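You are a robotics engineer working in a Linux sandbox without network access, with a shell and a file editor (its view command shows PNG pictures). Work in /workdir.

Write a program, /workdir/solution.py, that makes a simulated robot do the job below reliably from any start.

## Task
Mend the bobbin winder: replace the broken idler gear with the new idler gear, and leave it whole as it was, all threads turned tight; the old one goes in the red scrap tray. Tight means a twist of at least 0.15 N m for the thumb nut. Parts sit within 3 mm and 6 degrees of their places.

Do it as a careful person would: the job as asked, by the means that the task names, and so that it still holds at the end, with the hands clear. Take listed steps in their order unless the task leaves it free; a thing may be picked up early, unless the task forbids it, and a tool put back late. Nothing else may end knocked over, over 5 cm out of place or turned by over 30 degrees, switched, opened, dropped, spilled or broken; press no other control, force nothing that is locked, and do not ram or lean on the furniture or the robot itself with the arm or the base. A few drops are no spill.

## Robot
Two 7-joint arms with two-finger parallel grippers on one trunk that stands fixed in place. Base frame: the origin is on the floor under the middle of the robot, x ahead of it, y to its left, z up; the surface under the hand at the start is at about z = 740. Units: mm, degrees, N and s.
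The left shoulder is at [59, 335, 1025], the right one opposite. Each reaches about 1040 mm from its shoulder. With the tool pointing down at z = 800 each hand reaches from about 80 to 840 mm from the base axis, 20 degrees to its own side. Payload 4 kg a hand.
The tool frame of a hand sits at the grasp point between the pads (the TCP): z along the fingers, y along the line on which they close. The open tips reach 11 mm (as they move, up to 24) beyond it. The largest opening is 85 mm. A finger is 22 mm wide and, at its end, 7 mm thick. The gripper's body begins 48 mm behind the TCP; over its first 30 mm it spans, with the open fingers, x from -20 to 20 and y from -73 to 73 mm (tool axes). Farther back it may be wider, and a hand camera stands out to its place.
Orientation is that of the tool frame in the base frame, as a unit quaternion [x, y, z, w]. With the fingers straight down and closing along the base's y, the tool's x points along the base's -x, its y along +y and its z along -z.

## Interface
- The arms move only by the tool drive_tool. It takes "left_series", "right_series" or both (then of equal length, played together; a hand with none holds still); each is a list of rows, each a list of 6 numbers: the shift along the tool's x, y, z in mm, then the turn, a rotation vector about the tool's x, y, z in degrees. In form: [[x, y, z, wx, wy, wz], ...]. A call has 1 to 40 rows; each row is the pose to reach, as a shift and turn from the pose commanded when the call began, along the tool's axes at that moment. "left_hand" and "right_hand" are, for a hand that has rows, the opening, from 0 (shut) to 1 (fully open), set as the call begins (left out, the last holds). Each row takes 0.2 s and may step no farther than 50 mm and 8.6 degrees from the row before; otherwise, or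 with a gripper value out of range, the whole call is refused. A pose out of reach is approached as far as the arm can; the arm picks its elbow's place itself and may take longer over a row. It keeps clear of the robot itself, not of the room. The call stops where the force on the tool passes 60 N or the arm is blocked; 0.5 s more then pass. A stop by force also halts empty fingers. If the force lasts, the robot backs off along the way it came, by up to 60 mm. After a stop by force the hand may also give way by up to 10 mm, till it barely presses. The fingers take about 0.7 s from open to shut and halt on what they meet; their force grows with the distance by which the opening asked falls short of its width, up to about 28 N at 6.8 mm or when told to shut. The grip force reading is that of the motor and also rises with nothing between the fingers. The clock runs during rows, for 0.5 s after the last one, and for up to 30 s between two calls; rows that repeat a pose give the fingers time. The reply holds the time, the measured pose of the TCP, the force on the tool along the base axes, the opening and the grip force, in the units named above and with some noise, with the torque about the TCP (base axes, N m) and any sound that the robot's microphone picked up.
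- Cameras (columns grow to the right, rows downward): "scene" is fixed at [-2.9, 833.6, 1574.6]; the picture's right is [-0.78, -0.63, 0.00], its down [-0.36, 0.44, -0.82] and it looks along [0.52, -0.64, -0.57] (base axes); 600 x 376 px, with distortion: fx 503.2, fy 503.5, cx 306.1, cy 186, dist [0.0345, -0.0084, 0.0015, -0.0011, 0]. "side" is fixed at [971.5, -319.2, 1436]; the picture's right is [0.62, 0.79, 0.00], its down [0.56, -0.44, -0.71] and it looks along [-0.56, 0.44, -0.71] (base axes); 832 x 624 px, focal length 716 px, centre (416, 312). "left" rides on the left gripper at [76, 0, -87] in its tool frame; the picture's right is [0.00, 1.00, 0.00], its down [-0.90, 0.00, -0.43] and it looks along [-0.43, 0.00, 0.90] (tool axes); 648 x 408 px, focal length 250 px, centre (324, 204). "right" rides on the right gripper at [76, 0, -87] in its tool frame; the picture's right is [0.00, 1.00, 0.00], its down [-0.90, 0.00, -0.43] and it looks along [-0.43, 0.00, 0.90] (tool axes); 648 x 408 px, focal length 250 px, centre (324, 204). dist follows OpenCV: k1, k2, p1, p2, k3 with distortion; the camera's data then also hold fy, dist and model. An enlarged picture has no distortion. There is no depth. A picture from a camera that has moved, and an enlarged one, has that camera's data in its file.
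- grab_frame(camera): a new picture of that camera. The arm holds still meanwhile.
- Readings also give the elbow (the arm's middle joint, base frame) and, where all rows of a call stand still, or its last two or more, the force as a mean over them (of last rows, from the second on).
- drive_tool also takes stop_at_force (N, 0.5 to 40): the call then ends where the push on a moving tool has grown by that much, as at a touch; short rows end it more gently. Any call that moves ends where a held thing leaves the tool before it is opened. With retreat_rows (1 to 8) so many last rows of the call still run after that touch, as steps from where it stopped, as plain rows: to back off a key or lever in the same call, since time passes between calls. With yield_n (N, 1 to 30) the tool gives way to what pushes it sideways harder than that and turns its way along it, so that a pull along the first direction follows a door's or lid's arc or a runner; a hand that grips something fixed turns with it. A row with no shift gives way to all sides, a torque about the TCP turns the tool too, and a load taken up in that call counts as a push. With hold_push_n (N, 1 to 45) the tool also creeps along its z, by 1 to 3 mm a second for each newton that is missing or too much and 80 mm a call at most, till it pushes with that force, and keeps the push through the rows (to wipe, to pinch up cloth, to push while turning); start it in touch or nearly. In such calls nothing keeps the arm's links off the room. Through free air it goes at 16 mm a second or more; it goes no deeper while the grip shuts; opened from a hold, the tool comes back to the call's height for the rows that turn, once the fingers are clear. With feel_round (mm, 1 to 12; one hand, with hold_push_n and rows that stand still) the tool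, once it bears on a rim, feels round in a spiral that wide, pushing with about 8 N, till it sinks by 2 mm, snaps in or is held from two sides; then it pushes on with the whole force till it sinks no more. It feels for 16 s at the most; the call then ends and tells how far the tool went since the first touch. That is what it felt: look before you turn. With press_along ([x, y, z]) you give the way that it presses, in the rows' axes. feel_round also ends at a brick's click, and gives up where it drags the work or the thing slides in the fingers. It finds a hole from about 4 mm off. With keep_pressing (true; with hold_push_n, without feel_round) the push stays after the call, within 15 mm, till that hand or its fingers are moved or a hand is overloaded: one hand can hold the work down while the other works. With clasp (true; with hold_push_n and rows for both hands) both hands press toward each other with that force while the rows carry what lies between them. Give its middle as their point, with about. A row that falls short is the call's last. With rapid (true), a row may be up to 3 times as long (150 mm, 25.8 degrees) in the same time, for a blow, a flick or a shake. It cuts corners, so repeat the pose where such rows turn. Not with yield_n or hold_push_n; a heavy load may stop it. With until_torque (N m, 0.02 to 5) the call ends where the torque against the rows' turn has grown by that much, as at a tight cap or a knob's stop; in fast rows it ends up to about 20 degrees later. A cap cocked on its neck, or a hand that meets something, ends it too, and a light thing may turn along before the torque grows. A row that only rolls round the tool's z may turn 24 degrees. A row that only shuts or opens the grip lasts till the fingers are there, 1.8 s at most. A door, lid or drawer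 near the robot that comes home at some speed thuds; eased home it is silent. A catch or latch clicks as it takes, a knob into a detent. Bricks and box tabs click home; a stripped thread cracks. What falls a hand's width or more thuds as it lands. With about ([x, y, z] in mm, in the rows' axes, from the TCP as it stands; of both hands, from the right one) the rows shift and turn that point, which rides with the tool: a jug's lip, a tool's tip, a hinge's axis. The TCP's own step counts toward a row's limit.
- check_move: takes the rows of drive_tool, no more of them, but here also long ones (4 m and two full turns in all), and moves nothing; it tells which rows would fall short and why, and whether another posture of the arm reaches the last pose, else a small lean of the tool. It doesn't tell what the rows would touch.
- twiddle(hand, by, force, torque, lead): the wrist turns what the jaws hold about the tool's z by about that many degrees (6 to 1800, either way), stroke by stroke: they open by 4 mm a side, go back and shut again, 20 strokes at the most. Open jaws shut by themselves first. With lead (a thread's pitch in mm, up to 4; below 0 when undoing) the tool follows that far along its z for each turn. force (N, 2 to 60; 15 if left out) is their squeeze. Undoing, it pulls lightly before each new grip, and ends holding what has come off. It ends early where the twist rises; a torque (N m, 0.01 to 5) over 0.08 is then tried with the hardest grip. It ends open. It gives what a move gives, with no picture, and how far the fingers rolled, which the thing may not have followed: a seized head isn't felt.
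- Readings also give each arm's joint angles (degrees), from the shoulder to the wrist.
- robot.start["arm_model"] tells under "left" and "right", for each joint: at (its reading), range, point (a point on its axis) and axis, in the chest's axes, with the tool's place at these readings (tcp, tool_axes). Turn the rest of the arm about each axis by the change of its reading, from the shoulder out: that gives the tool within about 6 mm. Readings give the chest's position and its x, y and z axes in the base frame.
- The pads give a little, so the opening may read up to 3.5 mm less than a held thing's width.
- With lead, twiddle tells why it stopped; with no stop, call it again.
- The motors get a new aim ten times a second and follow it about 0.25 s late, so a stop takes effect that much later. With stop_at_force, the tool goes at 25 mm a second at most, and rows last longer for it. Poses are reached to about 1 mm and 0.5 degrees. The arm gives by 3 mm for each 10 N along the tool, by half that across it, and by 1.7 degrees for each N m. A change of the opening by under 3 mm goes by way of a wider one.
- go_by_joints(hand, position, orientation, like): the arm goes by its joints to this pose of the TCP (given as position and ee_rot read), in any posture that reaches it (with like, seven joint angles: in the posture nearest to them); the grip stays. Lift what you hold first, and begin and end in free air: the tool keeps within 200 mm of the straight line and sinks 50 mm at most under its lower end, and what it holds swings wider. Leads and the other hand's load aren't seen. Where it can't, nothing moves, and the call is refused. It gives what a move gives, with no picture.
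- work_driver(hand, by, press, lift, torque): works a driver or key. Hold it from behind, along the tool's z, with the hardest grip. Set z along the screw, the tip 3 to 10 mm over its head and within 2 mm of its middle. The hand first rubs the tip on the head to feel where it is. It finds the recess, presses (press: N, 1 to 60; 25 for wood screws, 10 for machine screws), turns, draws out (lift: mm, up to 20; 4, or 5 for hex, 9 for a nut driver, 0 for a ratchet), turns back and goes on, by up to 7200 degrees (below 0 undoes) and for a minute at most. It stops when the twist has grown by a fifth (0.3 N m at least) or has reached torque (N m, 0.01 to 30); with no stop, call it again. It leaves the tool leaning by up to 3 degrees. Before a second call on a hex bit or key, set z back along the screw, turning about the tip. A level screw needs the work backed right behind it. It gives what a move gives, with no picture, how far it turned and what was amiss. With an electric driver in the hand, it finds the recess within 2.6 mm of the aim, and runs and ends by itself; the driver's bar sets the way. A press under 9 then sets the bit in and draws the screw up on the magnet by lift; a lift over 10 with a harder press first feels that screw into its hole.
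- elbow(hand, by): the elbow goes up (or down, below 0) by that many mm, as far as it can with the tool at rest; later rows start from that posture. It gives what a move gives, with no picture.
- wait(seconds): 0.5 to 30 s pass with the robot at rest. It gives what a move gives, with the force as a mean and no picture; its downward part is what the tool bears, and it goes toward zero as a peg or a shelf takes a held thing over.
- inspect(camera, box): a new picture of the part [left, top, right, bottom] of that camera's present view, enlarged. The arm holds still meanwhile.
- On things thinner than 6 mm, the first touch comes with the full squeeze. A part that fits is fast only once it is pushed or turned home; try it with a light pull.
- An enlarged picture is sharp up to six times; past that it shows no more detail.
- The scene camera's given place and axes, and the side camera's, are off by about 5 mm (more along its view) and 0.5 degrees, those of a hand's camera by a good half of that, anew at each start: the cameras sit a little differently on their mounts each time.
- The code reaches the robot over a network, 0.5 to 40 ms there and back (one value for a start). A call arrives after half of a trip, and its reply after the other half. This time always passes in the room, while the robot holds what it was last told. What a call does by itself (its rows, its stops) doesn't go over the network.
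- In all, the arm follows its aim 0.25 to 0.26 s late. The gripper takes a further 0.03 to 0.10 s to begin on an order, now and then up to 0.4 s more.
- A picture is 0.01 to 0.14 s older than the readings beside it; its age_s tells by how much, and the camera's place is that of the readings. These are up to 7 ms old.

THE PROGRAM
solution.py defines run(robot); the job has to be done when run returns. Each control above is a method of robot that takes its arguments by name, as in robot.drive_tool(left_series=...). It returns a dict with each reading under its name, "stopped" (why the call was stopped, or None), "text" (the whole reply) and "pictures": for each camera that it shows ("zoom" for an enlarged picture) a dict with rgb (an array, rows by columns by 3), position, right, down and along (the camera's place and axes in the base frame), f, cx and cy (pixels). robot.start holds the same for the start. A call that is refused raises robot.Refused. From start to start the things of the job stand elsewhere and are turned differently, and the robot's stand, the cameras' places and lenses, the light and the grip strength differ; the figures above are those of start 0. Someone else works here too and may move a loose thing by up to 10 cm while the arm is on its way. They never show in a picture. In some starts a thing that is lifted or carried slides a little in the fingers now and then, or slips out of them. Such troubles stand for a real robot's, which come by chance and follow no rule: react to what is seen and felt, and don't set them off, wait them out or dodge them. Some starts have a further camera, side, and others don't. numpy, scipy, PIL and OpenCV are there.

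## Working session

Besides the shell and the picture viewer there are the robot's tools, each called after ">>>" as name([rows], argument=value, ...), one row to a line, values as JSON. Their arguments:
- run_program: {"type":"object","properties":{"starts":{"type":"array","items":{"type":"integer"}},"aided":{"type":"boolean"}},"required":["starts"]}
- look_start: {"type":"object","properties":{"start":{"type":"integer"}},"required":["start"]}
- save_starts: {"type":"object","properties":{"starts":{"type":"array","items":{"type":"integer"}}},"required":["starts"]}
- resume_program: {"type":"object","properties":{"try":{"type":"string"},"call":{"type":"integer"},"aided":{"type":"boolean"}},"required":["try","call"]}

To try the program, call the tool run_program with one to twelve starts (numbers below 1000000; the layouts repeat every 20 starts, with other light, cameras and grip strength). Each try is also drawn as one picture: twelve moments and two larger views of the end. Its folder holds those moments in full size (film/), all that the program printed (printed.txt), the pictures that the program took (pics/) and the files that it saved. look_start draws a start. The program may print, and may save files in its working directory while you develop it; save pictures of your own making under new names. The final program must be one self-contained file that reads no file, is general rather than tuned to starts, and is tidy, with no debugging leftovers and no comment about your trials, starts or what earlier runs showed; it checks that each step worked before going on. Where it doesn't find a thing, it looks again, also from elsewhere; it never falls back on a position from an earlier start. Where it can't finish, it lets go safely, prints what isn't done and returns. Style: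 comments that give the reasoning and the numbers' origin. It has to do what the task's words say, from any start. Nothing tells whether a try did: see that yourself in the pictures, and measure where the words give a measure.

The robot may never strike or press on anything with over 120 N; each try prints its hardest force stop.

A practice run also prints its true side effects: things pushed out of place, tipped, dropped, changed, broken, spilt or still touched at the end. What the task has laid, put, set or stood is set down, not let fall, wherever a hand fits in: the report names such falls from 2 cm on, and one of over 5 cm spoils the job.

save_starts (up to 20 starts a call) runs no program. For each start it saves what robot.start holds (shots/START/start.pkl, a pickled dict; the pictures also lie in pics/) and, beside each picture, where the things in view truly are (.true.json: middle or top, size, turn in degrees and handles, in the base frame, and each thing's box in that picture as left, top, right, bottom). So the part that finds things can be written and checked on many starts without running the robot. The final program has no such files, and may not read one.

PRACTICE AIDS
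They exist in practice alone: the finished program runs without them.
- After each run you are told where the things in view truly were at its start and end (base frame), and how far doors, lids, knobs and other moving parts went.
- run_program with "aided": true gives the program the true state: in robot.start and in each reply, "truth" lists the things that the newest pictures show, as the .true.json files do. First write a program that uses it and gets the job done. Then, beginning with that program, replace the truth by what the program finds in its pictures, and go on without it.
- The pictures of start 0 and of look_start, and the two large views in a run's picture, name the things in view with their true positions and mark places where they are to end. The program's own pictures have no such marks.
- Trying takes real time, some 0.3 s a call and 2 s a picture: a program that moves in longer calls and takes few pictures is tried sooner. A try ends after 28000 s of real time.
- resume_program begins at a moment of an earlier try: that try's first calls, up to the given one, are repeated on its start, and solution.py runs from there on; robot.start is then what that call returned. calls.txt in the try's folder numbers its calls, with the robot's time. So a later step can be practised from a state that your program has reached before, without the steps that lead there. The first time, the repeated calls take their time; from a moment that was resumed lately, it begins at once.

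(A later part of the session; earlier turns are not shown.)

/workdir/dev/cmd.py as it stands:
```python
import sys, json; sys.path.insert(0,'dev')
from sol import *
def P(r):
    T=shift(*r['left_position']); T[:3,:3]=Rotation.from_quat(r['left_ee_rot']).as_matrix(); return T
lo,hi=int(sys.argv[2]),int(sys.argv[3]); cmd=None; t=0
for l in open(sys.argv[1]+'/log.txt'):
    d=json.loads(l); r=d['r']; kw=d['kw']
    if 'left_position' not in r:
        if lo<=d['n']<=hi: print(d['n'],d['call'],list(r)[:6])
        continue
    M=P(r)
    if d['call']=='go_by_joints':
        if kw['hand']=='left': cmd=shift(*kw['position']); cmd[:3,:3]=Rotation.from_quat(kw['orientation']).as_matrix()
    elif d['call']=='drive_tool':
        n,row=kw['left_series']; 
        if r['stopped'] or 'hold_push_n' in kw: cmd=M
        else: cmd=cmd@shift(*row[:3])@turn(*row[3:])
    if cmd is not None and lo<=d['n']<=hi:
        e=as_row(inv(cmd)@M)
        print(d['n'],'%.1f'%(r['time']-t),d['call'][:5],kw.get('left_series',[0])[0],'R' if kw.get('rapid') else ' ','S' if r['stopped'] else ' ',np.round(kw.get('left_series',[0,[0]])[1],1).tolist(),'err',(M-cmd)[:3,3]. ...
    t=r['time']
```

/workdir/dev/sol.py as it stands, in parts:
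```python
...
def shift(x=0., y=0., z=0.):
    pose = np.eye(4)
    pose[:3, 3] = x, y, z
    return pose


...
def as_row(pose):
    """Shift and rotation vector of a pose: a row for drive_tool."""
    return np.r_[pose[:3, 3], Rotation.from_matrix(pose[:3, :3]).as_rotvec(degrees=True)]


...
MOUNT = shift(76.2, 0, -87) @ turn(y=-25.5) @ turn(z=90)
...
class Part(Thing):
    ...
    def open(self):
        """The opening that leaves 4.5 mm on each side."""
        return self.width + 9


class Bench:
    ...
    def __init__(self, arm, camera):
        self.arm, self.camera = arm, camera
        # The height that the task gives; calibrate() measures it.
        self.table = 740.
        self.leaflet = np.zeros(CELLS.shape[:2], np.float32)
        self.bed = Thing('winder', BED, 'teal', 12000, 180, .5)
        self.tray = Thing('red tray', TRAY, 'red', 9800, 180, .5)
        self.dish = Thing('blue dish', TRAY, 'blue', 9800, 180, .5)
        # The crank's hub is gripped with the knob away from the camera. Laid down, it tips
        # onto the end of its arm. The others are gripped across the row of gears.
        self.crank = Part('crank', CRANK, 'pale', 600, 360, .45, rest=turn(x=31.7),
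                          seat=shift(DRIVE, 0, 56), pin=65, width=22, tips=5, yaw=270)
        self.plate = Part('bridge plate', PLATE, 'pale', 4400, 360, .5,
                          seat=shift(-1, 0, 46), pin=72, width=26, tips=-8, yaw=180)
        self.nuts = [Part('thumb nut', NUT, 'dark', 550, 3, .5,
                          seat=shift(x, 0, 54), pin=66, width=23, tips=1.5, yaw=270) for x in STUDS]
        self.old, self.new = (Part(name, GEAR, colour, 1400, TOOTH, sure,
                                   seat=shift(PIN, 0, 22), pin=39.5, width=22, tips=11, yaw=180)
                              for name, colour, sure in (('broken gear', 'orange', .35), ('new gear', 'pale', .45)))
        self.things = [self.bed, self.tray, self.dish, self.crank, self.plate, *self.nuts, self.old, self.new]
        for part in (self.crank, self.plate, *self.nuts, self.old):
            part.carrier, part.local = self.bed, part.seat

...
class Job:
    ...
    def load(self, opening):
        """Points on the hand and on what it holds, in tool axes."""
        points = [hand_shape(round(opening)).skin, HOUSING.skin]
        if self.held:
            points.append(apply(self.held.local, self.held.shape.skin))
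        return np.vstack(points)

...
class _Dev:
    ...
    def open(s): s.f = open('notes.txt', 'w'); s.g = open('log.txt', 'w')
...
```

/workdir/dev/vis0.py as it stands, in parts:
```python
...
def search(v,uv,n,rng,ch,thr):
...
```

```bash
cd /workdir && head -75 runs/012_start0/printed.txt | cut -c1-130
```

```text
go 13.5 [451.9  99.5 899.2] [-0.47 -0.13 -0.16] [ 57.7  32.9  42.   98.5 -25.5  58.8  53.3]
   pic [452.    99.52 899.78] [-0.38  0.02 -0.09] 0.018
   pic [451.93  99.44 899.69] [-0.38  0.01 -0.07] 0.038
still 14.2 [452.2  99.6 899.3] [-0.41 -0.03  0.26] [ 57.6  32.9  41.9  98.6 -25.5  58.6  53.6]
still 15.0 [452.3  99.5 899.4] [-0.35  0.07  0.26] [ 57.6  32.8  41.9  98.6 -25.5  58.6  53.7]
still 15.7 [452.2  99.6 899.3] [-0.41 -0.03  0.26] [ 57.6  32.8  41.9  98.6 -25.5  58.6  53.7]
still 16.4 [452.2  99.6 899.3] [-0.41 -0.03  0.26] [ 57.6  32.8  41.9  98.6 -25.5  58.6  53.7]
   pic [452.55  99.66 900.05] [-0.33  0.11  0.26] 0.022
wait 18.9 [452.2  99.6 899.3] [-0.41 -0.03  0.26] [ 57.6  32.8  41.9  98.6 -25.5  58.6  53.7]
   pic [452.55  99.67 900.05] [-0.33  0.11  0.26] 0.03
wait 21.4 [452.2  99.6 899.3] [-0.41 -0.03  0.26] [ 57.6  32.8  41.9  98.6 -25.5  58.6  53.7]
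   pic [452.55  99.66 900.05] [-0.33  0.11  0.26] 0.029
step 0 0.4 22.2 [452.2  99.6 899.3] [-0.41 -0.03  0.26] [ 57.6  32.8  41.9  98.6 -25.5  58.6  53.7]
step 0 0.4 22.9 [452.2  99.6 899.3] [-0.41 -0.03  0.26] [ 57.6  32.8  41.9  98.6 -25.5  58.6  53.7]
step 0 0.4 23.6 [451.4  98.7 900.5] [-0.35  0.07  0.26] [ 57.8  32.7  41.9  98.6 -25.4  58.7  53.5]
step 0 0.4 24.3 [451.5  98.8 900.4] [-0.41 -0.03  0.26] [ 57.7  32.7  41.9  98.6 -25.4  58.7  53.5]
step 0 -0.4 25.0 [451.5  98.8 900.4] [-0.41 -0.03  0.26] [ 57.7  32.7  41.9  98.6 -25.4  58.7  53.5]
step 0 -0.4 25.7 [451.5  98.8 900.4] [-0.41 -0.03  0.26] [ 57.7  32.7  41.9  98.6 -25.4  58.7  53.5]
step 0 -0.4 26.4 [450.5  99.6 899.3] [-0.41 -0.03  0.26] [ 57.7  32.7  41.9  98.8 -25.4  58.5  53.6]
step 0 -0.4 27.1 [450.5  99.5 899.5] [-0.35  0.07  0.26] [ 57.7  32.7  41.9  98.8 -25.4  58.5  53.6]
step 2 0.4 27.9 [450.5  99.5 899.4] [-0.41 -0.03  0.26] [ 57.7  32.7  41.9  98.8 -25.4  58.5  53.6]
step 2 0.4 28.6 [450.5  99.5 899.4] [-0.41 -0.03  0.26] [ 57.7  32.7  41.9  98.8 -25.4  58.5  53.6]
step 2 0.4 29.3 [450.5  99.5 899.4] [-0.41 -0.03  0.26] [ 57.7  32.7  41.9  98.8 -25.4  58.5  53.6]
step 2 0.4 30.0 [450.7  99.5 898.3] [-0.41 -0.03  0.26] [ 57.7  32.8  41.8  98.9 -25.5  58.3  53.6]
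step 2 -0.4 30.7 [450.7  99.6 899.2] [-0.35  0.07  0.26] [ 57.7  32.7  41.8  98.9 -25.4  58.5  53.6]
step 2 -0.4 31.4 [450.7  99.6 899.2] [-0.41 -0.03  0.26] [ 57.7  32.7  41.8  98.9 -25.4  58.5  53.6]
step 2 -0.4 32.1 [450.5  99.5 900.2] [-0.35  0.07  0.26] [ 57.7  32.6  41.9  98.8 -25.3  58.6  53.5]
step 2 -0.4 32.8 [450.5  99.5 900.2] [-0.41 -0.03  0.26] [ 57.7  32.6  41.9  98.8 -25.3  58.6  53.5]
y 2.0 33.5 [448.7  98.1 899.3] [-0.41 -0.03  0.26] [ 58.   32.6  41.8  99.  -25.3  58.4  53.2]
  still 34.3 [448.7  98.1 899.6] [-0.35  0.07  0.26] [ 58.   32.5  41.8  99.  -25.3  58.4  53.2]
y -2.0 35.0 [449.7  98.9 899.8] [-0.35  0.07  0.26] [ 57.8  32.6  41.8  98.9 -25.3  58.5  53.4]
  still 35.7 [449.7  98.8 899.7] [-0.41 -0.03  0.26] [ 57.9  32.6  41.8  98.9 -25.3  58.5  53.4]
y 2.0 36.4 [448.9  98.3 899.7] [-0.41 -0.03  0.26] [ 58.   32.5  41.8  99.  -25.3  58.4  53.2]
  still 37.1 [449.   98.4 899.8] [-0.35  0.07  0.26] [ 58.   32.5  41.8  99.  -25.3  58.4  53.2]
y -2.0 37.8 [450.5  99.9 900. ] [-0.41 -0.03  0.26] [ 57.7  32.6  41.7  98.8 -25.3  58.5  53.5]
  still 38.5 [450.4  99.8 899.9] [-0.41 -0.03  0.26] [ 57.7  32.6  41.7  98.9 -25.3  58.5  53.4]
y slow 2.0 40.0 [448.   99.1 899.6] [-0.35  0.07  0.26] [ 58.   32.4  41.8  99.2 -25.2  58.3  53.2]
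y slow -2.0 41.6 [450.6  99.8 899.9] [-0.41 -0.03  0.26] [ 57.6  32.6  41.7  98.9 -25.2  58.5  53.4]
y slow 2.0 43.1 [449.7  99.1 900. ] [-0.35  0.07  0.26] [ 57.8  32.5  41.7  98.9 -25.2  58.4  53.3]
y slow -2.0 44.6 [450.4  99.7 899.9] [-0.41 -0.03  0.26] [ 57.6  32.5  41.6  98.9 -25.2  58.5  53.4]
   pic [450.52  99.81 900.63] [-0.36  0.13  0.25] 0.024
go 46.8 [619.4   1.1 900.2] [ 0.3   0.29 -0.28] [ 49.1  61.2  58.3  48.7 -47.8  88.4 -29.7]
   pic [619.58   1.65 901.17] [ 0.26  0.32 -0.34] 0.018
   pic [619.59   1.64 901.26] [ 0.24  0.33 -0.33] 0.038
still 47.6 [6.193e+02 9.000e-01 9.007e+02] [ 0.19  0.27 -0.17] [ 49.1  61.1  58.3  48.7 -47.8  88.3 -29.6]
still 48.3 [6.193e+02 9.000e-01 9.007e+02] [ 0.19  0.27 -0.17] [ 49.1  61.1  58.3  48.7 -47.8  88.3 -29.6]
still 49.0 [6.193e+02 9.000e-01 9.007e+02] [ 0.19  0.27 -0.17] [ 49.1  61.1  58.3  48.7 -47.8  88.3 -29.6]
still 49.7 [6.193e+02 9.000e-01 9.007e+02] [ 0.19  0.27 -0.17] [ 49.1  61.1  58.3  48.7 -47.8  88.3 -29.6]
   pic [619.5    1.48 901.55] [ 0.19  0.34 -0.24] 0.045
wait 52.2 [6.193e+02 9.000e-01 9.007e+02] [ 0.19  0.27 -0.17] [ 49.1  61.1  58.3  48.7 -47.8  88.3 -29.6]
   pic [619.49   1.49 901.55] [ 0.19  0.34 -0.24] 0.044
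wait 54.8 [6.193e+02 9.000e-01 9.007e+02] [ 0.19  0.27 -0.17] [ 49.1  61.1  58.3  48.7 -47.8  88.3 -29.6]
   pic [619.49   1.48 901.55] [ 0.19  0.34 -0.24] 0.043
step 0 0.4 55.5 [620.8   1.1 900.4] [ 0.3   0.29 -0.17] [ 48.9  61.3  58.2  48.2 -47.8  88.5 -29.8]
step 0 0.4 56.2 [620.8   1.  900.5] [ 0.19  0.27 -0.17] [ 48.9  61.2  58.2  48.3 -47.8  88.5 -29.8]
step 0 0.4 56.9 [621.6   2.  900.7] [ 0.19  0.27 -0.17] [ 48.7  61.3  58.2  48.1 -47.8  88.5 -29.7]
step 0 0.4 57.6 [621.6   1.9 900.5] [ 0.19  0.27 -0.17] [ 48.7  61.3  58.2  48.1 -47.8  88.5 -29.7]
step 0 -0.4 58.3 [621.6   1.9 900.7] [ 0.19  0.27 -0.17] [ 48.7  61.3  58.2  48.1 -47.8  88.5 -29.7]
step 0 -0.4 59.0 [621.6   1.9 900.7] [ 0.19  0.27 -0.17] [ 48.7  61.3  58.2  48.1 -47.8  88.5 -29.7]
step 0 -0.4 59.8 [621.6   1.9 900.6] [ 0.19  0.27 -0.17] [ 48.7  61.3  58.2  48.1 -47.8  88.5 -29.7]
step 0 -0.4 60.5 [6.207e+02 8.000e-01 9.004e+02] [ 0.19  0.27 -0.17] [ 48.9  61.2  58.2  48.3 -47.8  88.5 -29.8]
step 2 0.4 61.2 [6.208e+02 9.000e-01 9.005e+02] [ 0.19  0.27 -0.17] [ 48.9  61.2  58.2  48.3 -47.8  88.5 -29.8]
step 2 0.4 61.9 [6.208e+02 9.000e-01 9.004e+02] [ 0.19  0.27 -0.17] [ 48.9  61.2  58.2  48.3 -47.8  88.5 -29.8]
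step 2 0.4 62.6 [620.7   0.9 899.5] [ 0.19  0.27 -0.17] [ 48.9  61.3  58.1  48.4 -47.8  88.3 -29.7]
step 2 0.4 63.3 [620.7   1.  899.4] [ 0.19  0.27 -0.17] [ 48.9  61.3  58.1  48.4 -47.8  88.3 -29.7]
step 2 -0.4 64.0 [620.7   1.  899.5] [ 0.19  0.27 -0.17] [ 48.9  61.3  58.1  48.4 -47.8  88.3 -29.7]
step 2 -0.4 64.7 [620.7   1.  899.5] [ 0.19  0.27 -0.17] [ 48.9  61.3  58.1  48.4 -47.8  88.3 -29.7]
step 2 -0.4 65.5 [6.197e+02 3.000e-01 8.996e+02] [ 0.19  0.27 -0.17] [ 49.1  61.2  58.1  48.5 -47.8  88.3 -29.7]
step 2 -0.4 66.2 [6.198e+02 4.000e-01 8.997e+02] [ 0.19  0.27 -0.17] [ 49.   61.2  58.1  48.5 -47.8  88.3 -29.7]
y 2.0 66.9 [ 6.211e+02 -9.000e-01  9.007e+02] [ 0.3   0.29 -0.17] [ 48.8  61.4  58.1  47.8 -47.8  88.7 -30.1]
  still 67.6 [621.   -1.1 900.8] [ 0.19  0.27 -0.17] [ 48.8  61.3  58.1  47.8 -47.8  88.6 -30.1]
y -2.0 68.3 [621.1   1.2 900.3] [ 0.19  0.27 -0.28] [ 48.8  61.2  58.1  48.2 -47.7  88.4 -29.8]
  still 69.0 [621.    1.  900.5] [ 0.19  0.27 -0.15] [ 48.8  61.2  58.1  48.2 -47.7  88.5 -29.8]
y 2.0 69.7 [ 6.208e+02 -8.000e-01  9.007e+02] [ 0.3   0.29 -0.17] [ 48.8  61.3  58.   47.8 -47.7  88.6 -30.1]
  still 70.4 [ 6.209e+02 -6.000e-01  9.005e+02] [ 0.3   0.29 -0.17] [ 48.8  61.3  58.   47.8 -47.7  88.6 -30.1]
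```

```bash
cd /workdir && python3 dev/cmd.py runs/011_start31 286 296 | cut -c1-150; for s in 0 23 31 35; do echo == $s; python3 dev/cmd.py runs/011_start$s 2 400 | python3 -c "
import sys,re,numpy as np
E=[]
for l in sys.stdin:
    m=re.search(r'err (\[.*?\]) (\[.*?\])',l)
    if m:
        e=np.linalg.norm(eval(m[1])); a=np.linalg.norm(eval(m[2])); E.append(e)
        if e>3 or a>1.3: print(l.strip()[:150])
print(np.percentile(E,[50,90,99]))
"; done; python3 - <<'E'
import sys, json, glob; sys.path.insert(0,'/workdir/dev')
from sol import *
for s in (0,23,31,35):
    L=[json.loads(l) for l in open(f'/workdir/runs/011_start{s}/log.txt')]
    D=[];Dt=[]
    for a,b in zip(L,L[1:]):
        if b['call']=='inspect' and 'left_position' in a['r']:
            fs=glob.glob(f'/workdir/runs/011_start{s}/pics/%03d_zoom.json'%b['n'])
            if not fs: continue
            p=json.load(open(fs[0])); G=shift(*p['position']); G[:3,:3]=Rotation.from_matrix(np.array([p['right'],p['down'],p['along']]).T).as_matrix()
            M=shift(*a['r']['left_position']); M[:3,:3]=Rotation.from_quat(a['r']['left_ee_rot']).as_matrix()
            T=G@inv(MOUNT); D.append((T-M)[:3,3]); Dt.append(as_row(inv(M)@T))
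    if D: print(s,len(D),np.mean(D,0).round(2),np.std(D,0).round(2),np.mean(Dt,0).round(2),np.std(Dt,0).round(2))
E
ls runs/011_start0/pics | head -20
```

```text
286 1.1 drive 2     [0.0, 0.0, 0.0, 0.0, 0.0, 0.0] err [-0.3, 0.2, 0.1] [0.08, 0.06, -0.56]
287 1.3 drive 21   S [0.0, 0.0, 0.0, 0.0, 0.0, 60.0] err [0.0, 0.0, 0.0] [-0.0, -0.0, 0.0]
288 1.9 drive 5     [0.3, -0.2, -45.0, -0.0, -0.0, 0.0] err [-0.7, 1.6, -0.1] [-0.1, -0.05, -0.16]
289 inspect ['stopped', 'text', '1.75 times; it has an f, cx and cy of its own', 'truth']
290 inspect ['stopped', 'text', '6.00 times; it has an f, cx and cy of its own', 'truth']
291 2.3 drive 7 R   [-230.6, 69.0, 58.4, -0.2, -0.3, -1.5] err [2.9, -2.8, -0.3] [0.13, 0.17, -0.12]
292 inspect ['stopped', 'text', '5.51 times; it has an f, cx and cy of its own', 'truth']
293 2.6 drive 9   S [0.3, -4.5, 44.1, -0.2, -0.3, 0.1] err [0.0, 0.0, 0.0] [0.0, -0.0, 0.0]
294 1.5 drive 4     [-0.2, 0.2, -60.0, -0.0, 0.0, 0.0] err [-0.0, -0.2, -0.7] [-0.26, -0.01, 0.0]
295 0.7 drive 1 R   [-0.1, 2.5, 24.2, 0.4, 0.2, -0.6] err [0.4, -0.8, 1.4] [0.08, -0.19, 0.11]
296 inspect ['stopped', 'text', '5.64 times; it has an f, cx and cy of its own', 'truth']
== 0
87 2.8 drive 7 R   [-221.7, 21.4, -56.4, 0.1, -0.1, 78.8] err [2.4, -0.6, -1.7] [0.11, 0.1, -0.12]
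219 2.4 drive 6 R   [-145.9, -22.1, 35.9, -0.1, -0.3, -0.5] err [-0.8, -2.5, 2.2] [-0.17, -0.13, -0.35]
293 2.5 drive 7 R   [-182.4, 149.1, 60.9, -0.3, 0.2, 6.8] err [2.7, -2.5, -0.4] [0.04, -0.01, -0.61]
[1.03198553 2.05377649 2.9680782 ]
== 23
41 2.6 drive 6 R   [156.5, 33.4, 25.6, -11.8, -30.0, 44.2] err [-0.9, -2.6, 2.9] [0.21, 0.11, 0.19]
58 3.2 drive 9     [0.0, 0.0, 0.0, 0.0, 0.0, -180.0] err [-2.0, -2.5, 2.0] [0.16, -0.24, -0.16]
60 3.2 drive 9     [0.0, 0.0, 0.0, 0.0, 0.0, -180.0] err [-1.9, -2.1, 2.0] [0.05, -0.29, -0.06]
68 3.1 drive 9     [0.0, 0.0, 0.0, 0.0, 0.0, -180.0] err [-1.5, -2.1, 1.6] [0.15, 0.02, -0.31]
152 2.7 drive 9 R   [251.7, -90.7, -27.9, -0.1, 0.4, 4.4] err [-3.7, 0.8, 0.7] [0.32, -0.32, 0.27]
157 0.7 drive 1     [0.4, -0.2, 0.2, 0.3, -0.2, -0.1] err [-2.9, 0.2, 1.0] [0.53, 0.08, 0.28]
159 1.0 drive 1     [-0.4, 1.0, 0.2, 0.3, 0.0, -0.1] err [-2.6, 1.1, 1.5] [0.2, -0.12, 0.24]
163 2.7 drive 10     [156.1, 26.8, 13.5, -0.0, -0.0, -7.3] err [-1.8, 0.8, -2.3] [0.53, 0.21, 0.26]
169 2.9 drive 10 R   [-340.7, -89.8, 6.3, -0.2, 0.4, -7.9] err [1.7, -1.6, -2.7] [-0.37, 0.21, 0.09]
171 2.6 drive 9     [-1.6, 0.9, 42.8, 0.3, -0.2, -0.1] err [3.1, -1.0, -1.8] [-0.26, 0.03, 0.18]
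172 0.7 drive 1     [0.7, 1.7, 0.9, -0.1, 0.2, -0.1] err [2.9, -0.5, -0.6] [0.0, -0.14, 0.27]
174 0.7 drive 1     [0.1, -0.4, -1.0, 0.1, -0.1, -0.1] err [2.6, -1.3, -1.4] [-0.08, 0.2, 0.44]
276 3.2 drive 9     [0.0, 0.0, 0.8, 0.0, 0.0, 180.0] err [0.5, 3.0, 0.2] [0.06, -0.61, -0.1]
[1.32853169 2.40437094 3.69263223]
== 31
7 3.4 drive 8 R   [-230.9, -102.0, 204.6, -7.6, -19.0, -43.0] err [-3.3, 1.1, -1.7] [0.07, 0.07, 0.05]
8 0.9 drive 2     [0.0, 0.0, 0.0, 0.0, 0.0, 0.0] err [-3.2, 1.3, -1.1] [0.22, 0.0, 0.02]
32 1.7 drive 6     [-0.0, -0.0, -6.0, 0.0, -0.0, 0.0] err [1.5, 0.7, 2.7] [0.08, 0.25, -0.24]
81 2.6 drive 7     [71.8, 6.2, 55.0, 0.0, 0.0, 0.0] err [-0.3, 3.5, -1.5] [-0.45, -0.07, -0.18]
118 3.7 drive 9     [0.0, 0.0, 0.0, 0.0, 0.0, -180.0] err [-2.0, -2.1, 1.9] [-0.02, -0.38, -0.05]
120 3.9 drive 9     [0.0, 0.0, 0.0, 0.0, 0.0, -180.0] err [-1.8, -1.6, 1.9] [-0.08, -0.53, -0.3]
149 2.2 drive 7 R   [210.5, -120.8, -25.8, -0.1, 0.0, -1.4] err [1.1, 3.4, 1.2] [-0.11, 0.22, -0.25]
166 1.8 drive 5 R   [-177.2, -60.5, 2.4, 0.5, -0.4, 0.1] err [-3.2, 0.2, -1.5] [0.11, 0.46, 0.05]
189 2.5 drive 7 R   [-215.7, 106.0, 26.0, 0.1, 0.5, 3.1] err [-1.1, 1.2, -6.1] [0.1, 0.23, 0.13]
215 2.4 drive 6 R   [-138.9, -25.3, 36.5, 0.4, -0.0, -7.2] err [0.5, -3.4, 1.9] [-0.28, 0.01, -0.09]
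291 2.3 drive 7 R   [-230.6, 69.0, 58.4, -0.2, -0.3, -1.5] err [2.9, -2.8, -0.3] [0.13, 0.17, -0.12]
299 4.7 drive 12 R   [87.2, -289.9, -293.7, -0.5, -0.2, -120.9] err [2.6, 1.0, 2.2] [0.06, -0.05, 0.11]
309 3.4 drive 10 R   [437.8, -42.2, 31.2, -0.0, -0.2, -0.0] err [0.2, 5.1, 0.5] [-0.21, 0.23, 0.29]
314 2.7 drive 4     [0.0, 0.0, 0.0, 0.0, -0.0, -0.0] err [-0.8, 3.6, -0.4] [-0.05, 0.07, 0.29]
[1.26491106 2.38532248 3.98917152]
== 35
116 3.2 drive 9     [0.0, 0.0, 0.0, 0.0, 0.0, -180.0] err [-1.7, -2.1, 1.4] [-0.41, -0.13, 0.1]
122 3.2 drive 9     [0.0, 0.0, 0.0, 0.0, 0.0, -180.0] err [-1.8, -2.3, 1.5] [-0.48, -0.54, -0.01]
124 3.0 drive 9     [0.0, 0.0, 0.0, 0.0, 0.0, -180.0] err [-1.0, -2.1, 1.9] [-0.32, -0.34, -0.01]
[0.81240384 1.94422221 2.80687974]
0 7 [-47.52  67.91  20.84] [ 49.95 152.95 103.61] [-82.87  15.16 -23.55  -0.64  -0.39  64.26] [140.84  74.64 104.24   1.7    1.55  58.3 ]
23 6 [-38.88 -11.64  22.5 ] [ 31.46 103.32 104.45] [  1.25   0.82 -22.19   2.72  -2.31  93.84] [ 85.15  77.42 104.83   6.43   5.27  45.8 ]
31 6 [-66.97 -61.45  51.48] [137.12  70.08  91.23] [ 18.5   27.77 -50.98   0.21   0.23  43.55] [146.97  97.03  90.66   0.46   0.61  64.85]
35 6 [ 0.14 71.79 34.95] [ 40.28 139.2   95.69] [-68.87 -28.3  -23.14   2.06  -2.03   5.6 ] [101.97  88.77 110.33   5.53  10.28  78.48]
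000_left.json
000_left.png
000_right.json
000_right.png
000_scene.json
000_scene.png
000_side.json
000_side.png
004_left.json
004_left.png
005_left.json
005_left.png
006_zoom.json
006_zoom.png
007_zoom.json
007_zoom.png
011_zoom.json
011_zoom.png
014_zoom.json
014_zoom.png
```

```bash
cd /workdir && cat > dev/util.py <<'E'
import sys, json, glob, time, pickle, os; sys.path.insert(0,'/workdir/dev')
from sol import *
def load(path):
    c=json.load(open(path+'.json')); c['rgb']=cv2.imread(path+'.png')[:,:,::-1].copy(); return c
def pics(run):
    return [f[:-5] for f in sorted(glob.glob(run+'/pics/*.json')) if not os.path.basename(f).startswith('000') and 'true' not in f]
def log(run): return [json.loads(l) for l in open(run+'/log.txt')]
def P(r):
    T=shift(*r['left_position']); T[:3,:3]=Rotation.from_quat(r['left_ee_rot']).as_matrix(); return T
def G(p):
    T=shift(*p['position']); T[:3,:3]=Rotation.from_matrix(np.array([p['right'],p['down'],p['along']]).T).as_matrix(); return T
E
python3 - <<'E'
import sys; sys.path.insert(0,'/workdir/dev')
from util import *
for s in (0,23,31,35):
    run=f'/workdir/runs/011_start{s}'; L=log(run); F=pics(run); k=0; D=[];Dt=[]
    print(len(F), sum(b['call'] in ('inspect','grab_frame') for b in L))
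    for a,b in zip(L,L[1:]):
        if b['call'] in ('inspect','grab_frame'):
            if 'left_position' in a['r'] and k<len(F):
                T=G(json.load(open(F[k]+'.json')))@inv(MOUNT); M=P(a['r']); D.append((T-M)[:3,3]); Dt.append(as_row(inv(M)@T))
            k+=1
    print(s,len(D),np.median(D,0).round(2),np.std(D,0).round(2),np.median(Dt,0).round(2),np.std(Dt,0).round(2))
    st=pickle.load(open(f'/workdir/shots/{s%20}/start.pkl','rb')); print('  start',as_row(inv(P(st))@G(st['pictures']['left'])@inv(MOUNT)).round(2))
E
```

```text
70 70
0 43 [0.12 0.15 0.86] [0.16 0.19 0.16] [ 0.11 -0.09 -0.82  0.02  0.06 -0.04] [0.26 0.22 0.16 0.07 0.07 0.05]
  start [ 0.22  0.24 -1.17  0.02 -0.06 -0.06]
68 68
23 42 [-0.01 -0.3   0.5 ] [0.17 0.2  0.22] [ 0.2   0.09 -0.49 -0.02  0.05  0.02] [0.26 0.24 0.21 0.07 0.07 0.05]
  start [ 0.1   0.14 -0.48 -0.1  -0.06  0.05]
66 66
31 37 [0.14 0.26 0.8 ] [0.16 0.16 0.15] [-0.06 -0.1  -0.8  -0.    0.01 -0.02] [0.31 0.21 0.15 0.05 0.05 0.05]
  start [ 0.24 -0.19 -0.73  0.03 -0.06  0.07]
67 67
35 42 [-0.22 -0.07  0.56] [0.17 0.16 0.16] [-0.02 -0.01 -0.55 -0.   -0.01  0.05] [0.26 0.24 0.16 0.06 0.04 0.04]
  start [ 0.32 -0.04 -0.58 -0.03  0.01 -0.01]
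```

```bash
cd /workdir && for s in 0 23 35; do echo == $s; grep -E -A1 "screw (10|11|12|13)|confirm" runs/011_start$s/notes.txt | grep -v "^--" | sed -E "s/\('bobbin winder bed', //; s/'thumb nut', //g; s/stopped in row/row/; s/\(left hand\).*measured one//" | cut -c1-200; done
```

```text
== 0
277 465.4    screw 10 [569.2, 189.5, 826.5] [-3.6, -1.7, -0.4] [0.01, -0.04, 0.0] 22.1
277 465.4       truth [([569.0, 190.0, 802.0], -4.0, 0, [794.0, 810.0]), ([508.0, -38.0, 748.0], 69.0, 0, [740.0, 756.0])]
279 474.7    screw 11 [569.1, 189.6, 827.0] [-0.5, -0.2, -0.2] [0.1, -0.06, 0.0] 22.0
279 474.7       truth [([569.0, 190.0, 802.0], 176.0, 0, [794.0, 810.0]), ([508.0, -38.0, 748.0], 69.0, 0, [740.0, 756.0])]
281 481.4    screw 12 [568.9, 189.4, 827.9] [-0.4, 0.5, -0.1] [-0.11, 0.06, -0.15] 21.9
281 481.4       truth [([569.0, 190.0, 802.0], 152.0, 0, [794.0, 810.0]), ([508.0, -38.0, 748.0], 69.0, 0, [740.0, 756.0])]
289 490.9    confirm row 12  -28.54 [-0.02, 0.08, -0.14]
289 490.9       truth [[548.0, 116.0, 773.0], -106.0, 0, [740.0, 806.0]), ([569.0, 190.0, 802.0], 148.0, 0, [794.0, 810.0]), ([508.0, -38.0, 748.0], 69.0, 0, [740.0, 756.0])]
355 595.8    screw 10 [527.4, 43.4, 825.9] [-3.2, 0.6, 0.1] [0.07, -0.06, -0.02] 22.1
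355 595.8       truth [([569.0, 190.0, 802.0], 148.0, 0, [794.0, 810.0]), ([528.0, 44.0, 802.0], -158.0, 0, [794.0, 810.0])]
357 605.0    screw 11 [527.7, 43.2, 825.8] [-1.5, -2.2, 1.0] [-0.01, -0.07, 0.09] 22.6
357 605.0       truth [([569.0, 190.0, 802.0], 148.0, 0, [794.0, 810.0]), ([528.0, 44.0, 802.0], 23.0, 0, [794.0, 810.0])]
359 610.8    screw 12 [528.6, 44.2, 826.3] [0.6, 0.7, 0.7] [0.09, -0.05, -0.18] 22.0
359 610.8       truth [([569.0, 190.0, 802.0], 148.0, 0, [794.0, 810.0]), ([528.0, 44.0, 802.0], 1.0, 0, [794.0, 810.0])]
367 620.7    confirm row 12  -30.81 [-0.01, -0.01, -0.01]
367 620.7       truth [[548.0, 116.0, 773.0], -106.0, 0, [740.0, 806.0]), ([569.0, 190.0, 802.0], 148.0, 0, [794.0, 810.0]), ([528.0, 44.0, 802.0], -6.0, 0, [794.0, 810.0])]
== 23
276 482.3    screw 10 [475.0, 147.2, 826.0] [-1.0, 3.6, 1.7] [0.16, -0.08, -0.02] 21.9
276 482.3       truth [([474.0, 146.0, 802.0], 32.0, 0, [794.0, 810.0]), ([518.0, -84.0, 748.0], 57.0, 0, [740.0, 756.0])]
278 491.9    screw 11 [474.7, 146.3, 825.7] [0.7, 1.9, 1.8] [0.03, 0.06, 0.03] 21.8
278 491.9       truth [([474.0, 146.0, 802.0], -148.0, 0, [794.0, 810.0]), ([518.0, -84.0, 748.0], 57.0, 0, [740.0, 756.0])]
280 497.4    screw 12 [473.9, 145.9, 825.6] [-0.2, 1.3, 0.3] [0.0, 0.11, -0.18] 21.9
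280 497.4       truth [([474.0, 146.0, 802.0], -177.0, 0, [794.0, 810.0]), ([518.0, -84.0, 748.0], 57.0, 0, [740.0, 756.0])]
288 505.7    confirm row 3  -1.02 [0.1, 0.15, -0.04]
288 505.7       truth [[465.0, 70.0, 773.0], -97.0, 0, [740.0, 806.0]), ([474.0, 146.0, 802.0], -177.0, 0, [794.0, 810.0]), ([518.0, -84.0, 748.0], 57.0, 0, [740.0, 756.0])]
350 608.9    screw 10 [455.1, -5.4, 825.2] [-2.3, -1.5, -0.3] [-0.11, 0.02, 0.03] 21.8
350 608.9       truth [([474.0, 146.0, 802.0], -177.0, 0, [794.0, 810.0]), ([456.0, -5.0, 802.0], -167.0, 0, [794.0, 810.0])]
352 618.1    screw 11 [455.6, -4.9, 825.3] [0.1, -3.0, 1.6] [-0.13, 0.11, 0.0] 21.7
352 618.1       truth [([474.0, 146.0, 802.0], -177.0, 0, [794.0, 810.0]), ([456.0, -5.0, 802.0], 13.0, 0, [794.0, 810.0])]
354 624.8    screw 12 [456.7, -4.8, 826.0] [0.8, -1.0, -0.7] [-0.13, 0.04, -0.1] 22.0
354 624.8       truth [([474.0, 146.0, 802.0], -177.0, 0, [794.0, 810.0]), ([456.0, -5.0, 802.0], -27.0, 0, [794.0, 810.0])]
362 633.7    confirm row 4  -6.28 [-0.09, 0.04, 0.11]
362 633.7       truth [[465.0, 70.0, 773.0], -97.0, 0, [740.0, 806.0]), ([474.0, 146.0, 802.0], -177.0, 0, [794.0, 810.0]), ([456.0, -5.0, 802.0], -34.0, 0, [794.0, 810.0])]
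== 35
275 478.7    screw 10 [392.8, 166.3, 824.4] [-3.8, 1.5, 0.3] [0.01, 0.1, 0.06] 22.0
275 478.7       truth [([393.0, 167.0, 802.0], -61.0, 0, [794.0, 810.0]), ([570.0, 26.0, 748.0], 71.0, 0, [740.0, 756.0])]
277 488.6    screw 11 [393.4, 167.6, 824.7] [-1.5, 4.4, 0.1] [0.14, -0.09, 0.03] 22.0
277 488.6       truth [([393.0, 167.0, 802.0], 119.0, 0, [794.0, 810.0]), ([570.0, 26.0, 748.0], 71.0, 0, [740.0, 756.0])]
279 494.7    screw 12 [392.2, 166.5, 825.5] [0.3, 0.7, -1.6] [-0.01, 0.02, -0.18] 22.0
279 494.7       truth [([393.0, 167.0, 802.0], 87.0, 0, [794.0, 810.0]), ([570.0, 26.0, 748.0], 71.0, 0, [740.0, 756.0])]
283 499.3    confirm row 4  -1.69 [-0.02, 0.02, -0.07]
283 499.3       truth [[450.0, 116.0, 773.0], -42.0, 0, [740.0, 806.0]), ([393.0, 167.0, 802.0], 84.0, 0, [794.0, 810.0]), ([570.0, 26.0, 748.0], 71.0, 0, [740.0, 756.0])]
345 602.4    screw 10 [507.9, 66.9, 824.8] [2.5, 0.2, 0.2] [0.13, -0.18, -0.03] 21.5
345 602.4       truth [([393.0, 167.0, 802.0], 85.0, 0, [794.0, 810.0]), ([507.0, 66.0, 802.0], -65.0, 0, [794.0, 810.0])]
347 611.6    screw 11 [508.0, 66.7, 824.4] [2.1, 3.1, -0.3] [0.03, 0.05, 0.04] 21.9
347 611.6       truth [([393.0, 167.0, 802.0], 85.0, 0, [794.0, 810.0]), ([507.0, 66.0, 802.0], 114.0, 0, [794.0, 810.0])]
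349 617.7    screw 12 [506.8, 66.3, 825.4] [0.2, -0.5, -0.3] [0.07, -0.06, -0.16] 22.0
349 617.7       truth [([393.0, 167.0, 802.0], 85.0, 0, [794.0, 810.0]), ([507.0, 66.0, 802.0], 79.0, 0, [794.0, 810.0])]
357 625.8    confirm row 4  -6.7 [-0.1, 0.0, 0.05]
357 625.8       truth [[451.0, 116.0, 773.0], -41.0, 0, [740.0, 806.0]), ([393.0, 167.0, 802.0], 85.0, 0, [794.0, 810.0]), ([507.0, 66.0, 802.0], 72.0, 0, [794.0, 810.0])]
```

```bash
cd /workdir && for s in 0 23 31 35; do echo == $s; grep -E "in hand" runs/011_start$s/notes.txt | cut -c1-170;  done; grep -A14 "STEP put the crank" runs/011_start0/notes.txt | cut -c1-250
```

```text
== 0
177 318.9    in hand new gear change [-0.03, -0.17, 0.01, 0.01, 0.05, 0.33] local (0.7 -0.2 35.1 | 90.1 t179.9)
180 322.1    in hand new gear change [0.16, 0.04, -0.94, 0.03, 1.56, 0.05] local (1.9 -0.1 34.1 | 90.2 t178.4)
203 346.7    in hand bridge plate change [0.18, -0.04, -0.08, 0.0, -0.02, -0.27] local (0.3 -0.0 15.7 | 179.8 t179.7)
206 350.4    in hand bridge plate change [-0.04, -0.05, -0.49, -0.01, -0.03, 0.02] local (0.2 -0.1 15.2 | 179.8 t179.7)
228 372.8    in hand thumb nut change [-0.03, -0.14, -0.0, -0.0, 0.0, 0.45] local (0.5 -0.1 25.6 | 178.7 t179.8)
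231 376.4    in hand thumb nut change [0.2, -0.01, -0.5, -0.01, 0.71, -0.0] local (1.0 -0.1 25.1 | 178.7 t179.1)
306 503.8    in hand thumb nut change [-0.44, -0.11, -0.01, -0.0, 0.01, 0.0] local (0.3 -0.1 26.1 | -160.7 t179.7)
309 506.6    in hand thumb nut change [0.18, -0.01, -0.53, -0.0, 0.83, 0.0] local (0.9 -0.1 25.5 | -160.7 t179.5)
375 631.2    in hand crank change [0.54, 0.29, -0.01, 1.67, 0.05, 0.41] local (0.5 -0.6 28.9 | -89.5 t178.3)
378 634.2    in hand crank change [-0.01, -0.06, -1.05, -0.07, 1.57, -0.03] local (1.2 -0.6 27.8 | -89.5 t177.7)
== 23
178 332.8    in hand new gear change [-0.22, 0.08, 0.02, -0.0, 0.07, -10.09] local (0.5 -0.0 34.7 | 79.7 t179.9)
181 336.4    in hand new gear change [-0.23, 0.01, 0.17, 0.02, 0.36, 0.02] local (0.4 -0.0 34.9 | 79.7 t179.5)
201 358.7    in hand bridge plate change [-0.08, -0.05, 0.08, 0.0, 0.22, 0.06] local (0.5 -0.0 16.4 | -179.9 t179.6)
204 362.5    in hand bridge plate change [-0.01, 0.03, 0.32, 0.01, -0.13, -0.02] local (0.5 -0.0 16.7 | -179.9 t179.7)
224 383.5    in hand thumb nut change [0.21, -0.09, -0.01, -0.0, 0.02, -0.01] local (0.4 -0.1 25.5 | 138.7 t179.8)
227 386.9    in hand thumb nut change [0.22, -0.05, -0.33, -0.02, -0.5, 0.01] local (0.4 -0.1 25.1 | 138.7 t179.6)
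301 517.6    in hand thumb nut change [-1.06, -0.01, -0.01, 0.0, 0.01, 0.6] local (-1.2 -0.0 24.7 | 8.5 t179.4)
304 520.5    in hand thumb nut change [-0.05, -0.03, -0.35, -0.01, 1.2, 0.01] local (-0.7 -0.0 24.3 | 8.5 t179.0)
375 647.8    in hand crank change [-0.72, 0.1, 0.01, -0.01, 0.12, -0.22] local (-0.4 0.1 29.5 | -90.7 t179.5)
378 650.7    in hand crank change [0.23, -0.08, -0.51, -0.04, 1.21, 0.11] local (0.4 0.0 29.0 | -90.6 t178.4)
== 31
175 336.9    in hand new gear change [-0.0, -0.94, 0.01, -0.0, 0.04, -0.42] local (0.2 -0.9 34.3 | 79.5 t179.9)
178 339.7    in hand new gear change [-0.12, 0.02, 0.05, 0.01, 0.23, -0.05] local (0.2 -0.9 34.4 | 79.5 t179.8)
198 361.1    in hand bridge plate change [0.02, -0.98, -0.09, -0.0, -0.1, -0.43] local (0.2 -1.0 14.6 | 179.9 t179.5)
201 364.3    in hand bridge plate change [0.04, -0.01, -0.24, -0.01, 0.08, 0.01] local (0.3 -1.0 14.3 | 179.9 t179.4)
224 391.1    in hand thumb nut change [0.06, -0.92, -0.01, 0.0, 0.01, 0.57] local (0.3 -0.9 25.5 | -165.0 t179.6)
227 394.3    in hand thumb nut change [0.04, -0.02, -0.44, 0.01, 1.04, 0.02] local (0.8 -0.9 25.0 | -164.9 t178.7)
== 35
177 328.3    in hand new gear change [-0.78, 0.37, -0.0, 0.01, 0.0, 0.09] local (3.1 0.4 37.2 | 110.4 t164.0)
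180 332.2    in hand new gear change [0.28, 0.03, -1.12, 0.01, 1.35, -0.06] local (4.3 0.4 36.0 | 110.5 t162.6)
203 359.7    in hand bridge plate change [-0.04, 0.36, -0.05, 0.0, -0.01, -0.13] local (0.4 0.4 14.9 | 180.0 t179.9)
206 363.6    in hand bridge plate change [0.08, 0.08, -0.15, 0.02, -0.01, -0.03] local (0.5 0.4 14.8 | 179.9 t180.0)
226 385.5    in hand thumb nut change [-0.15, 0.39, -0.0, -0.0, 0.01, -0.41] local (-0.2 0.4 24.7 | -90.2 t179.8)
229 388.9    in hand thumb nut change [0.02, -0.0, -0.27, -0.0, 1.07, 0.01] local (0.3 0.4 24.5 | -90.2 t178.8)
296 511.1    in hand thumb nut change [-0.43, 0.32, -0.0, -0.0, 0.0, 0.27] local (-0.3 0.3 24.4 | -33.0 t179.7)
299 513.6    in hand thumb nut change [0.11, 0.06, -0.1, 0.02, -0.24, 0.02] local (-0.3 0.4 24.3 | -33.0 t179.7)
370 639.3    in hand crank change [-1.3, 0.32, -0.0, 0.0, 0.02, 1.92] local (-1.2 0.3 28.8 | -88.1 t179.6)
373 641.9    in hand crank change [0.31, 0.04, -0.51, 0.0, 0.94, -0.08] local (-0.4 0.4 28.3 | -88.2 t179.3)
370 623.2 STEP put the crank back
370 623.2    chose (450.2 183.6 772.9 | 120.0 t148.3) margin 10
370 623.2   travel (438.3 204.1 811.2 | 120.0 t148.3) 7 top 862.33
372 627.1    fit 56 CRANK pic 65 (457.6 170.6 748.4 | -149.9 t31.7) score 0.82 d [-0.16, 0.08, 0.0]
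372 627.1   take crank (457.6 170.6 748.4 | -149.9 t31.7)
372 627.1       truth [('bobbin winder bed', [548.0, 116.0, 773.0], -106.0, 0, [740.0, 806.0]), ('crank', [445.0, 192.0, 757.0], -150.0, 32, [723.0, 792.0])]
373 630.1    settled 0 [-0.12, 0.08, 0.03, -0.01, 0.06, 0.09]
374 631.2   gripped 22.2 27.7 [0.9, 0.0, -0.1]
375 631.2    fit 57 CRANK pic 66 (458.5 170.5 748.8 | -150.4 t31.8) score 0.82 d [0.57, -0.56, -0.02]
375 631.2    in hand crank change [0.54, 0.29, -0.01, 1.67, 0.05, 0.41] local (0.5 -0.6 28.9 | -89.5 t178.3)
375 631.2   travel (556.5 150.9 852.0 | 165.2 t178.3) 11 top 851.99
377 634.2    fit 58 BED+ pic 67 (547.5 116.5 743.1 | -105.6 t0.0) score 0.68 d [-0.13, -0.31, 0.0]
378 634.2    fit 59 CRANK pic 68 (556.8 150.4 823.5 | -105.2 t1.8) score 0.89 d [0.78, -0.02, -1.07]
378 634.2    in hand crank change [-0.01, -0.06, -1.05, -0.07, 1.57, -0.03] local (1.2 -0.6 27.8 | -89.5 t177.7)
384 639.3    settled 4 [-0.21, -0.52, -0.17, -0.12, -0.15, -0.17]
```

```bash
cd /workdir && python3 - <<'E'
import pickle, json, numpy as np
for s in range(20):
    st=pickle.load(open(f'shots/{s}/start.pkl','rb'))
    T={}
    import glob
    for f in glob.glob(f'shots/{s}/pics/*.true.json'):
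        d=json.load(open(f)); d=d if isinstance(d,list) else d.get('things',d)
        for t in d: T[t['name']]=t
    print(s,np.round(st['left_position']),np.round(st['left_joint angles']),'|',np.round(st['right_position']),np.round(st['right_joint angles']),st['right_ee_rot'][:2],[T[n].get('yaw') for n in ('bobbin winder bed','crank','drive gear') if n in T])
E
cat runs/011_start0/calls.txt | head -5
```

```text
0 [ 487.  242. 1013.] [-10.  22. -30.  89.  12.  72. 158.] | [ 446. -110. 1048.] [  8.  22. -32.  82.  12.  79. 140.] [0.0, 1.0] [-105.0, -105.0, -105.0]
1 [ 488.  240. 1029.] [ -9.  21. -30.  86.  11.  75. 158.] | [ 518. -162. 1005.] [ -2.  31. -36.  79.  18.  76. 145.] [0.0, 1.0] [-61.0, -61.0, -61.0]
2 [ 475.  263. 1012.] [-19.  22. -39.  91.  14.  72. 157.] | [ 499. -215. 1041.] [-20.  31. -58.  81.  26.  82. 142.] [0.0, 1.0] [-108.0, -108.0, -108.0]
3 [ 466.  280. 1026.] [-37.  29. -69.  91.  28.  79. 146.] | [ 526. -137.  999.] [ -0.  34. -40.  76.  22.  77. 141.] [-0.001, 1.0] [-97.0, -97.0, -97.0]
4 [ 401.  224. 1092.] [131. -24.  89.  93.  24.  87. 137.] | [ 526. -138. 1019.] [  0.  33. -40.  74.  21.  80. 142.] [-0.001, 1.0] [-142.0, -142.0, -142.0]
5 [ 418.  192. 1084.] [  2.  12. -24.  88.   5.  82. 154.] | [ 444. -118. 1067.] [  3.  22. -38.  80.  14.  82. 139.] [0.0, 1.0] [-89.0, -89.0, -89.0]
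6 [493. 229. 989.] [-11.  26. -35.  90.  15.  70. 153.] | [ 435. -150. 1086.] [ -2.  18. -38.  82.  11.  84. 144.] [0.0, 1.0] [-92.0, -92.0, -92.0]
7 [ 505.  372. 1026.] [  29.   25.   52.   87.  -20.   78. -155.] | [ 376.  -21. 1080.] [ 44.  18.   0.  79.  -0.  84. 136.] [0.0, 1.0] [-124.0, -124.0, -124.0]
8 [ 494.  227. 1034.] [-13.  25. -40.  84.  16.  78. 152.] | [ 465. -282. 1059.] [-41.  34. -82.  87.  34.  88. 140.] [0.0, 1.0] [-123.0, -123.0, -123.0]
9 [ 451.   89. 1041.] [ 13.  24. -28.  80.  11.  79. 138.] | [ 539. -320.  990.] [-34.  40. -63.  82.  35.  79. 150.] [0.0, 1.0] [-54.0, -54.0, -54.0]
10 [ 459.  291. 1040.] [-40.  28. -70.  91.  27.  80. 148.] | [ 443. -124. 1067.] [  3.  21. -38.  81.  13.  82. 140.] [0.0, 1.0] [-91.0, -91.0, -91.0]
11 [ 534.  268. 1003.] [-25.  36. -58.  81.  31.  79. 147.] | [ 507. -196. 1026.] [-14.  31. -52.  80.  25.  80. 142.] [0.0, 1.0] [-102.0, -102.0, -102.0]
12 [504. 286. 998.] [-34.  36. -67.  88.  34.  78. 144.] | [ 523. -146. 1026.] [ -1.  32. -40.  74.  20.  81. 143.] [-0.001, 1.0] [-55.0, -55.0, -55.0]
13 [ 422.  182. 1074.] [-11.  16. -43.  88.  11.  81. 147.] | [ 506. -198. 1044.] [-16.  31. -55.  78.  25.  83. 142.] [0.0, 1.0] [-113.0, -113.0, -113.0]
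14 [538. 526. 987.] [   3.   35.   46.   77.  -25.   78. -138.] | [ 456.  -54. 1021.] [ 26.  26. -14.  79.   6.  76. 140.] [-0.001, 1.0] [-136.0, -136.0, -136.0]
15 [ 514.  352. 1018.] [  37.   31.   64.   87.  -28.   80. -151.] | [ 449. -100. 1066.] [ 12.  22. -28.  78.  10.  82. 140.] [0.0, 1.0] [-42.0, -42.0, -42.0]
16 [ 526.  449. 1049.] [  22.   33.   65.   77.  -30.   88. -140.] | [ 373.  -46. 1026.] [ 35.  17.  -9.  90.   3.  73. 135.] [0.0, 1.0] [-98.0, -98.0, -98.0]
17 [ 483.  341. 1054.] [-45.  33. -74.  85.  31.  86. 152.] | [ 445. -116. 1083.] [  8.  20. -31.  78.  10.  85. 142.] [0.0, 1.0] [-74.0, -74.0, -74.0]
18 [ 453.   79. 1076.] [ 21.  23. -18.  74.   7.  85. 142.] | [ 437. -323. 1092.] [-52.  32. -89.  87.  32.  92. 145.] [0.0, 1.0] [-89.0, -89.0, -89.0]
19 [ 440.  319. 1085.] [126. -42.  76.  90.  41.  99. 134.] | [ 534.  -99. 1013.] [  8.  35. -34.  69.  19.  81. 140.] [0.0, 1.0] [-128.0, -128.0, -128.0]
1 9.8 s go_by_joints
2 11.3 s go_by_joints
3 11.3 s grab_frame
4 11.3 s grab_frame
5 11.5 s inspect
```

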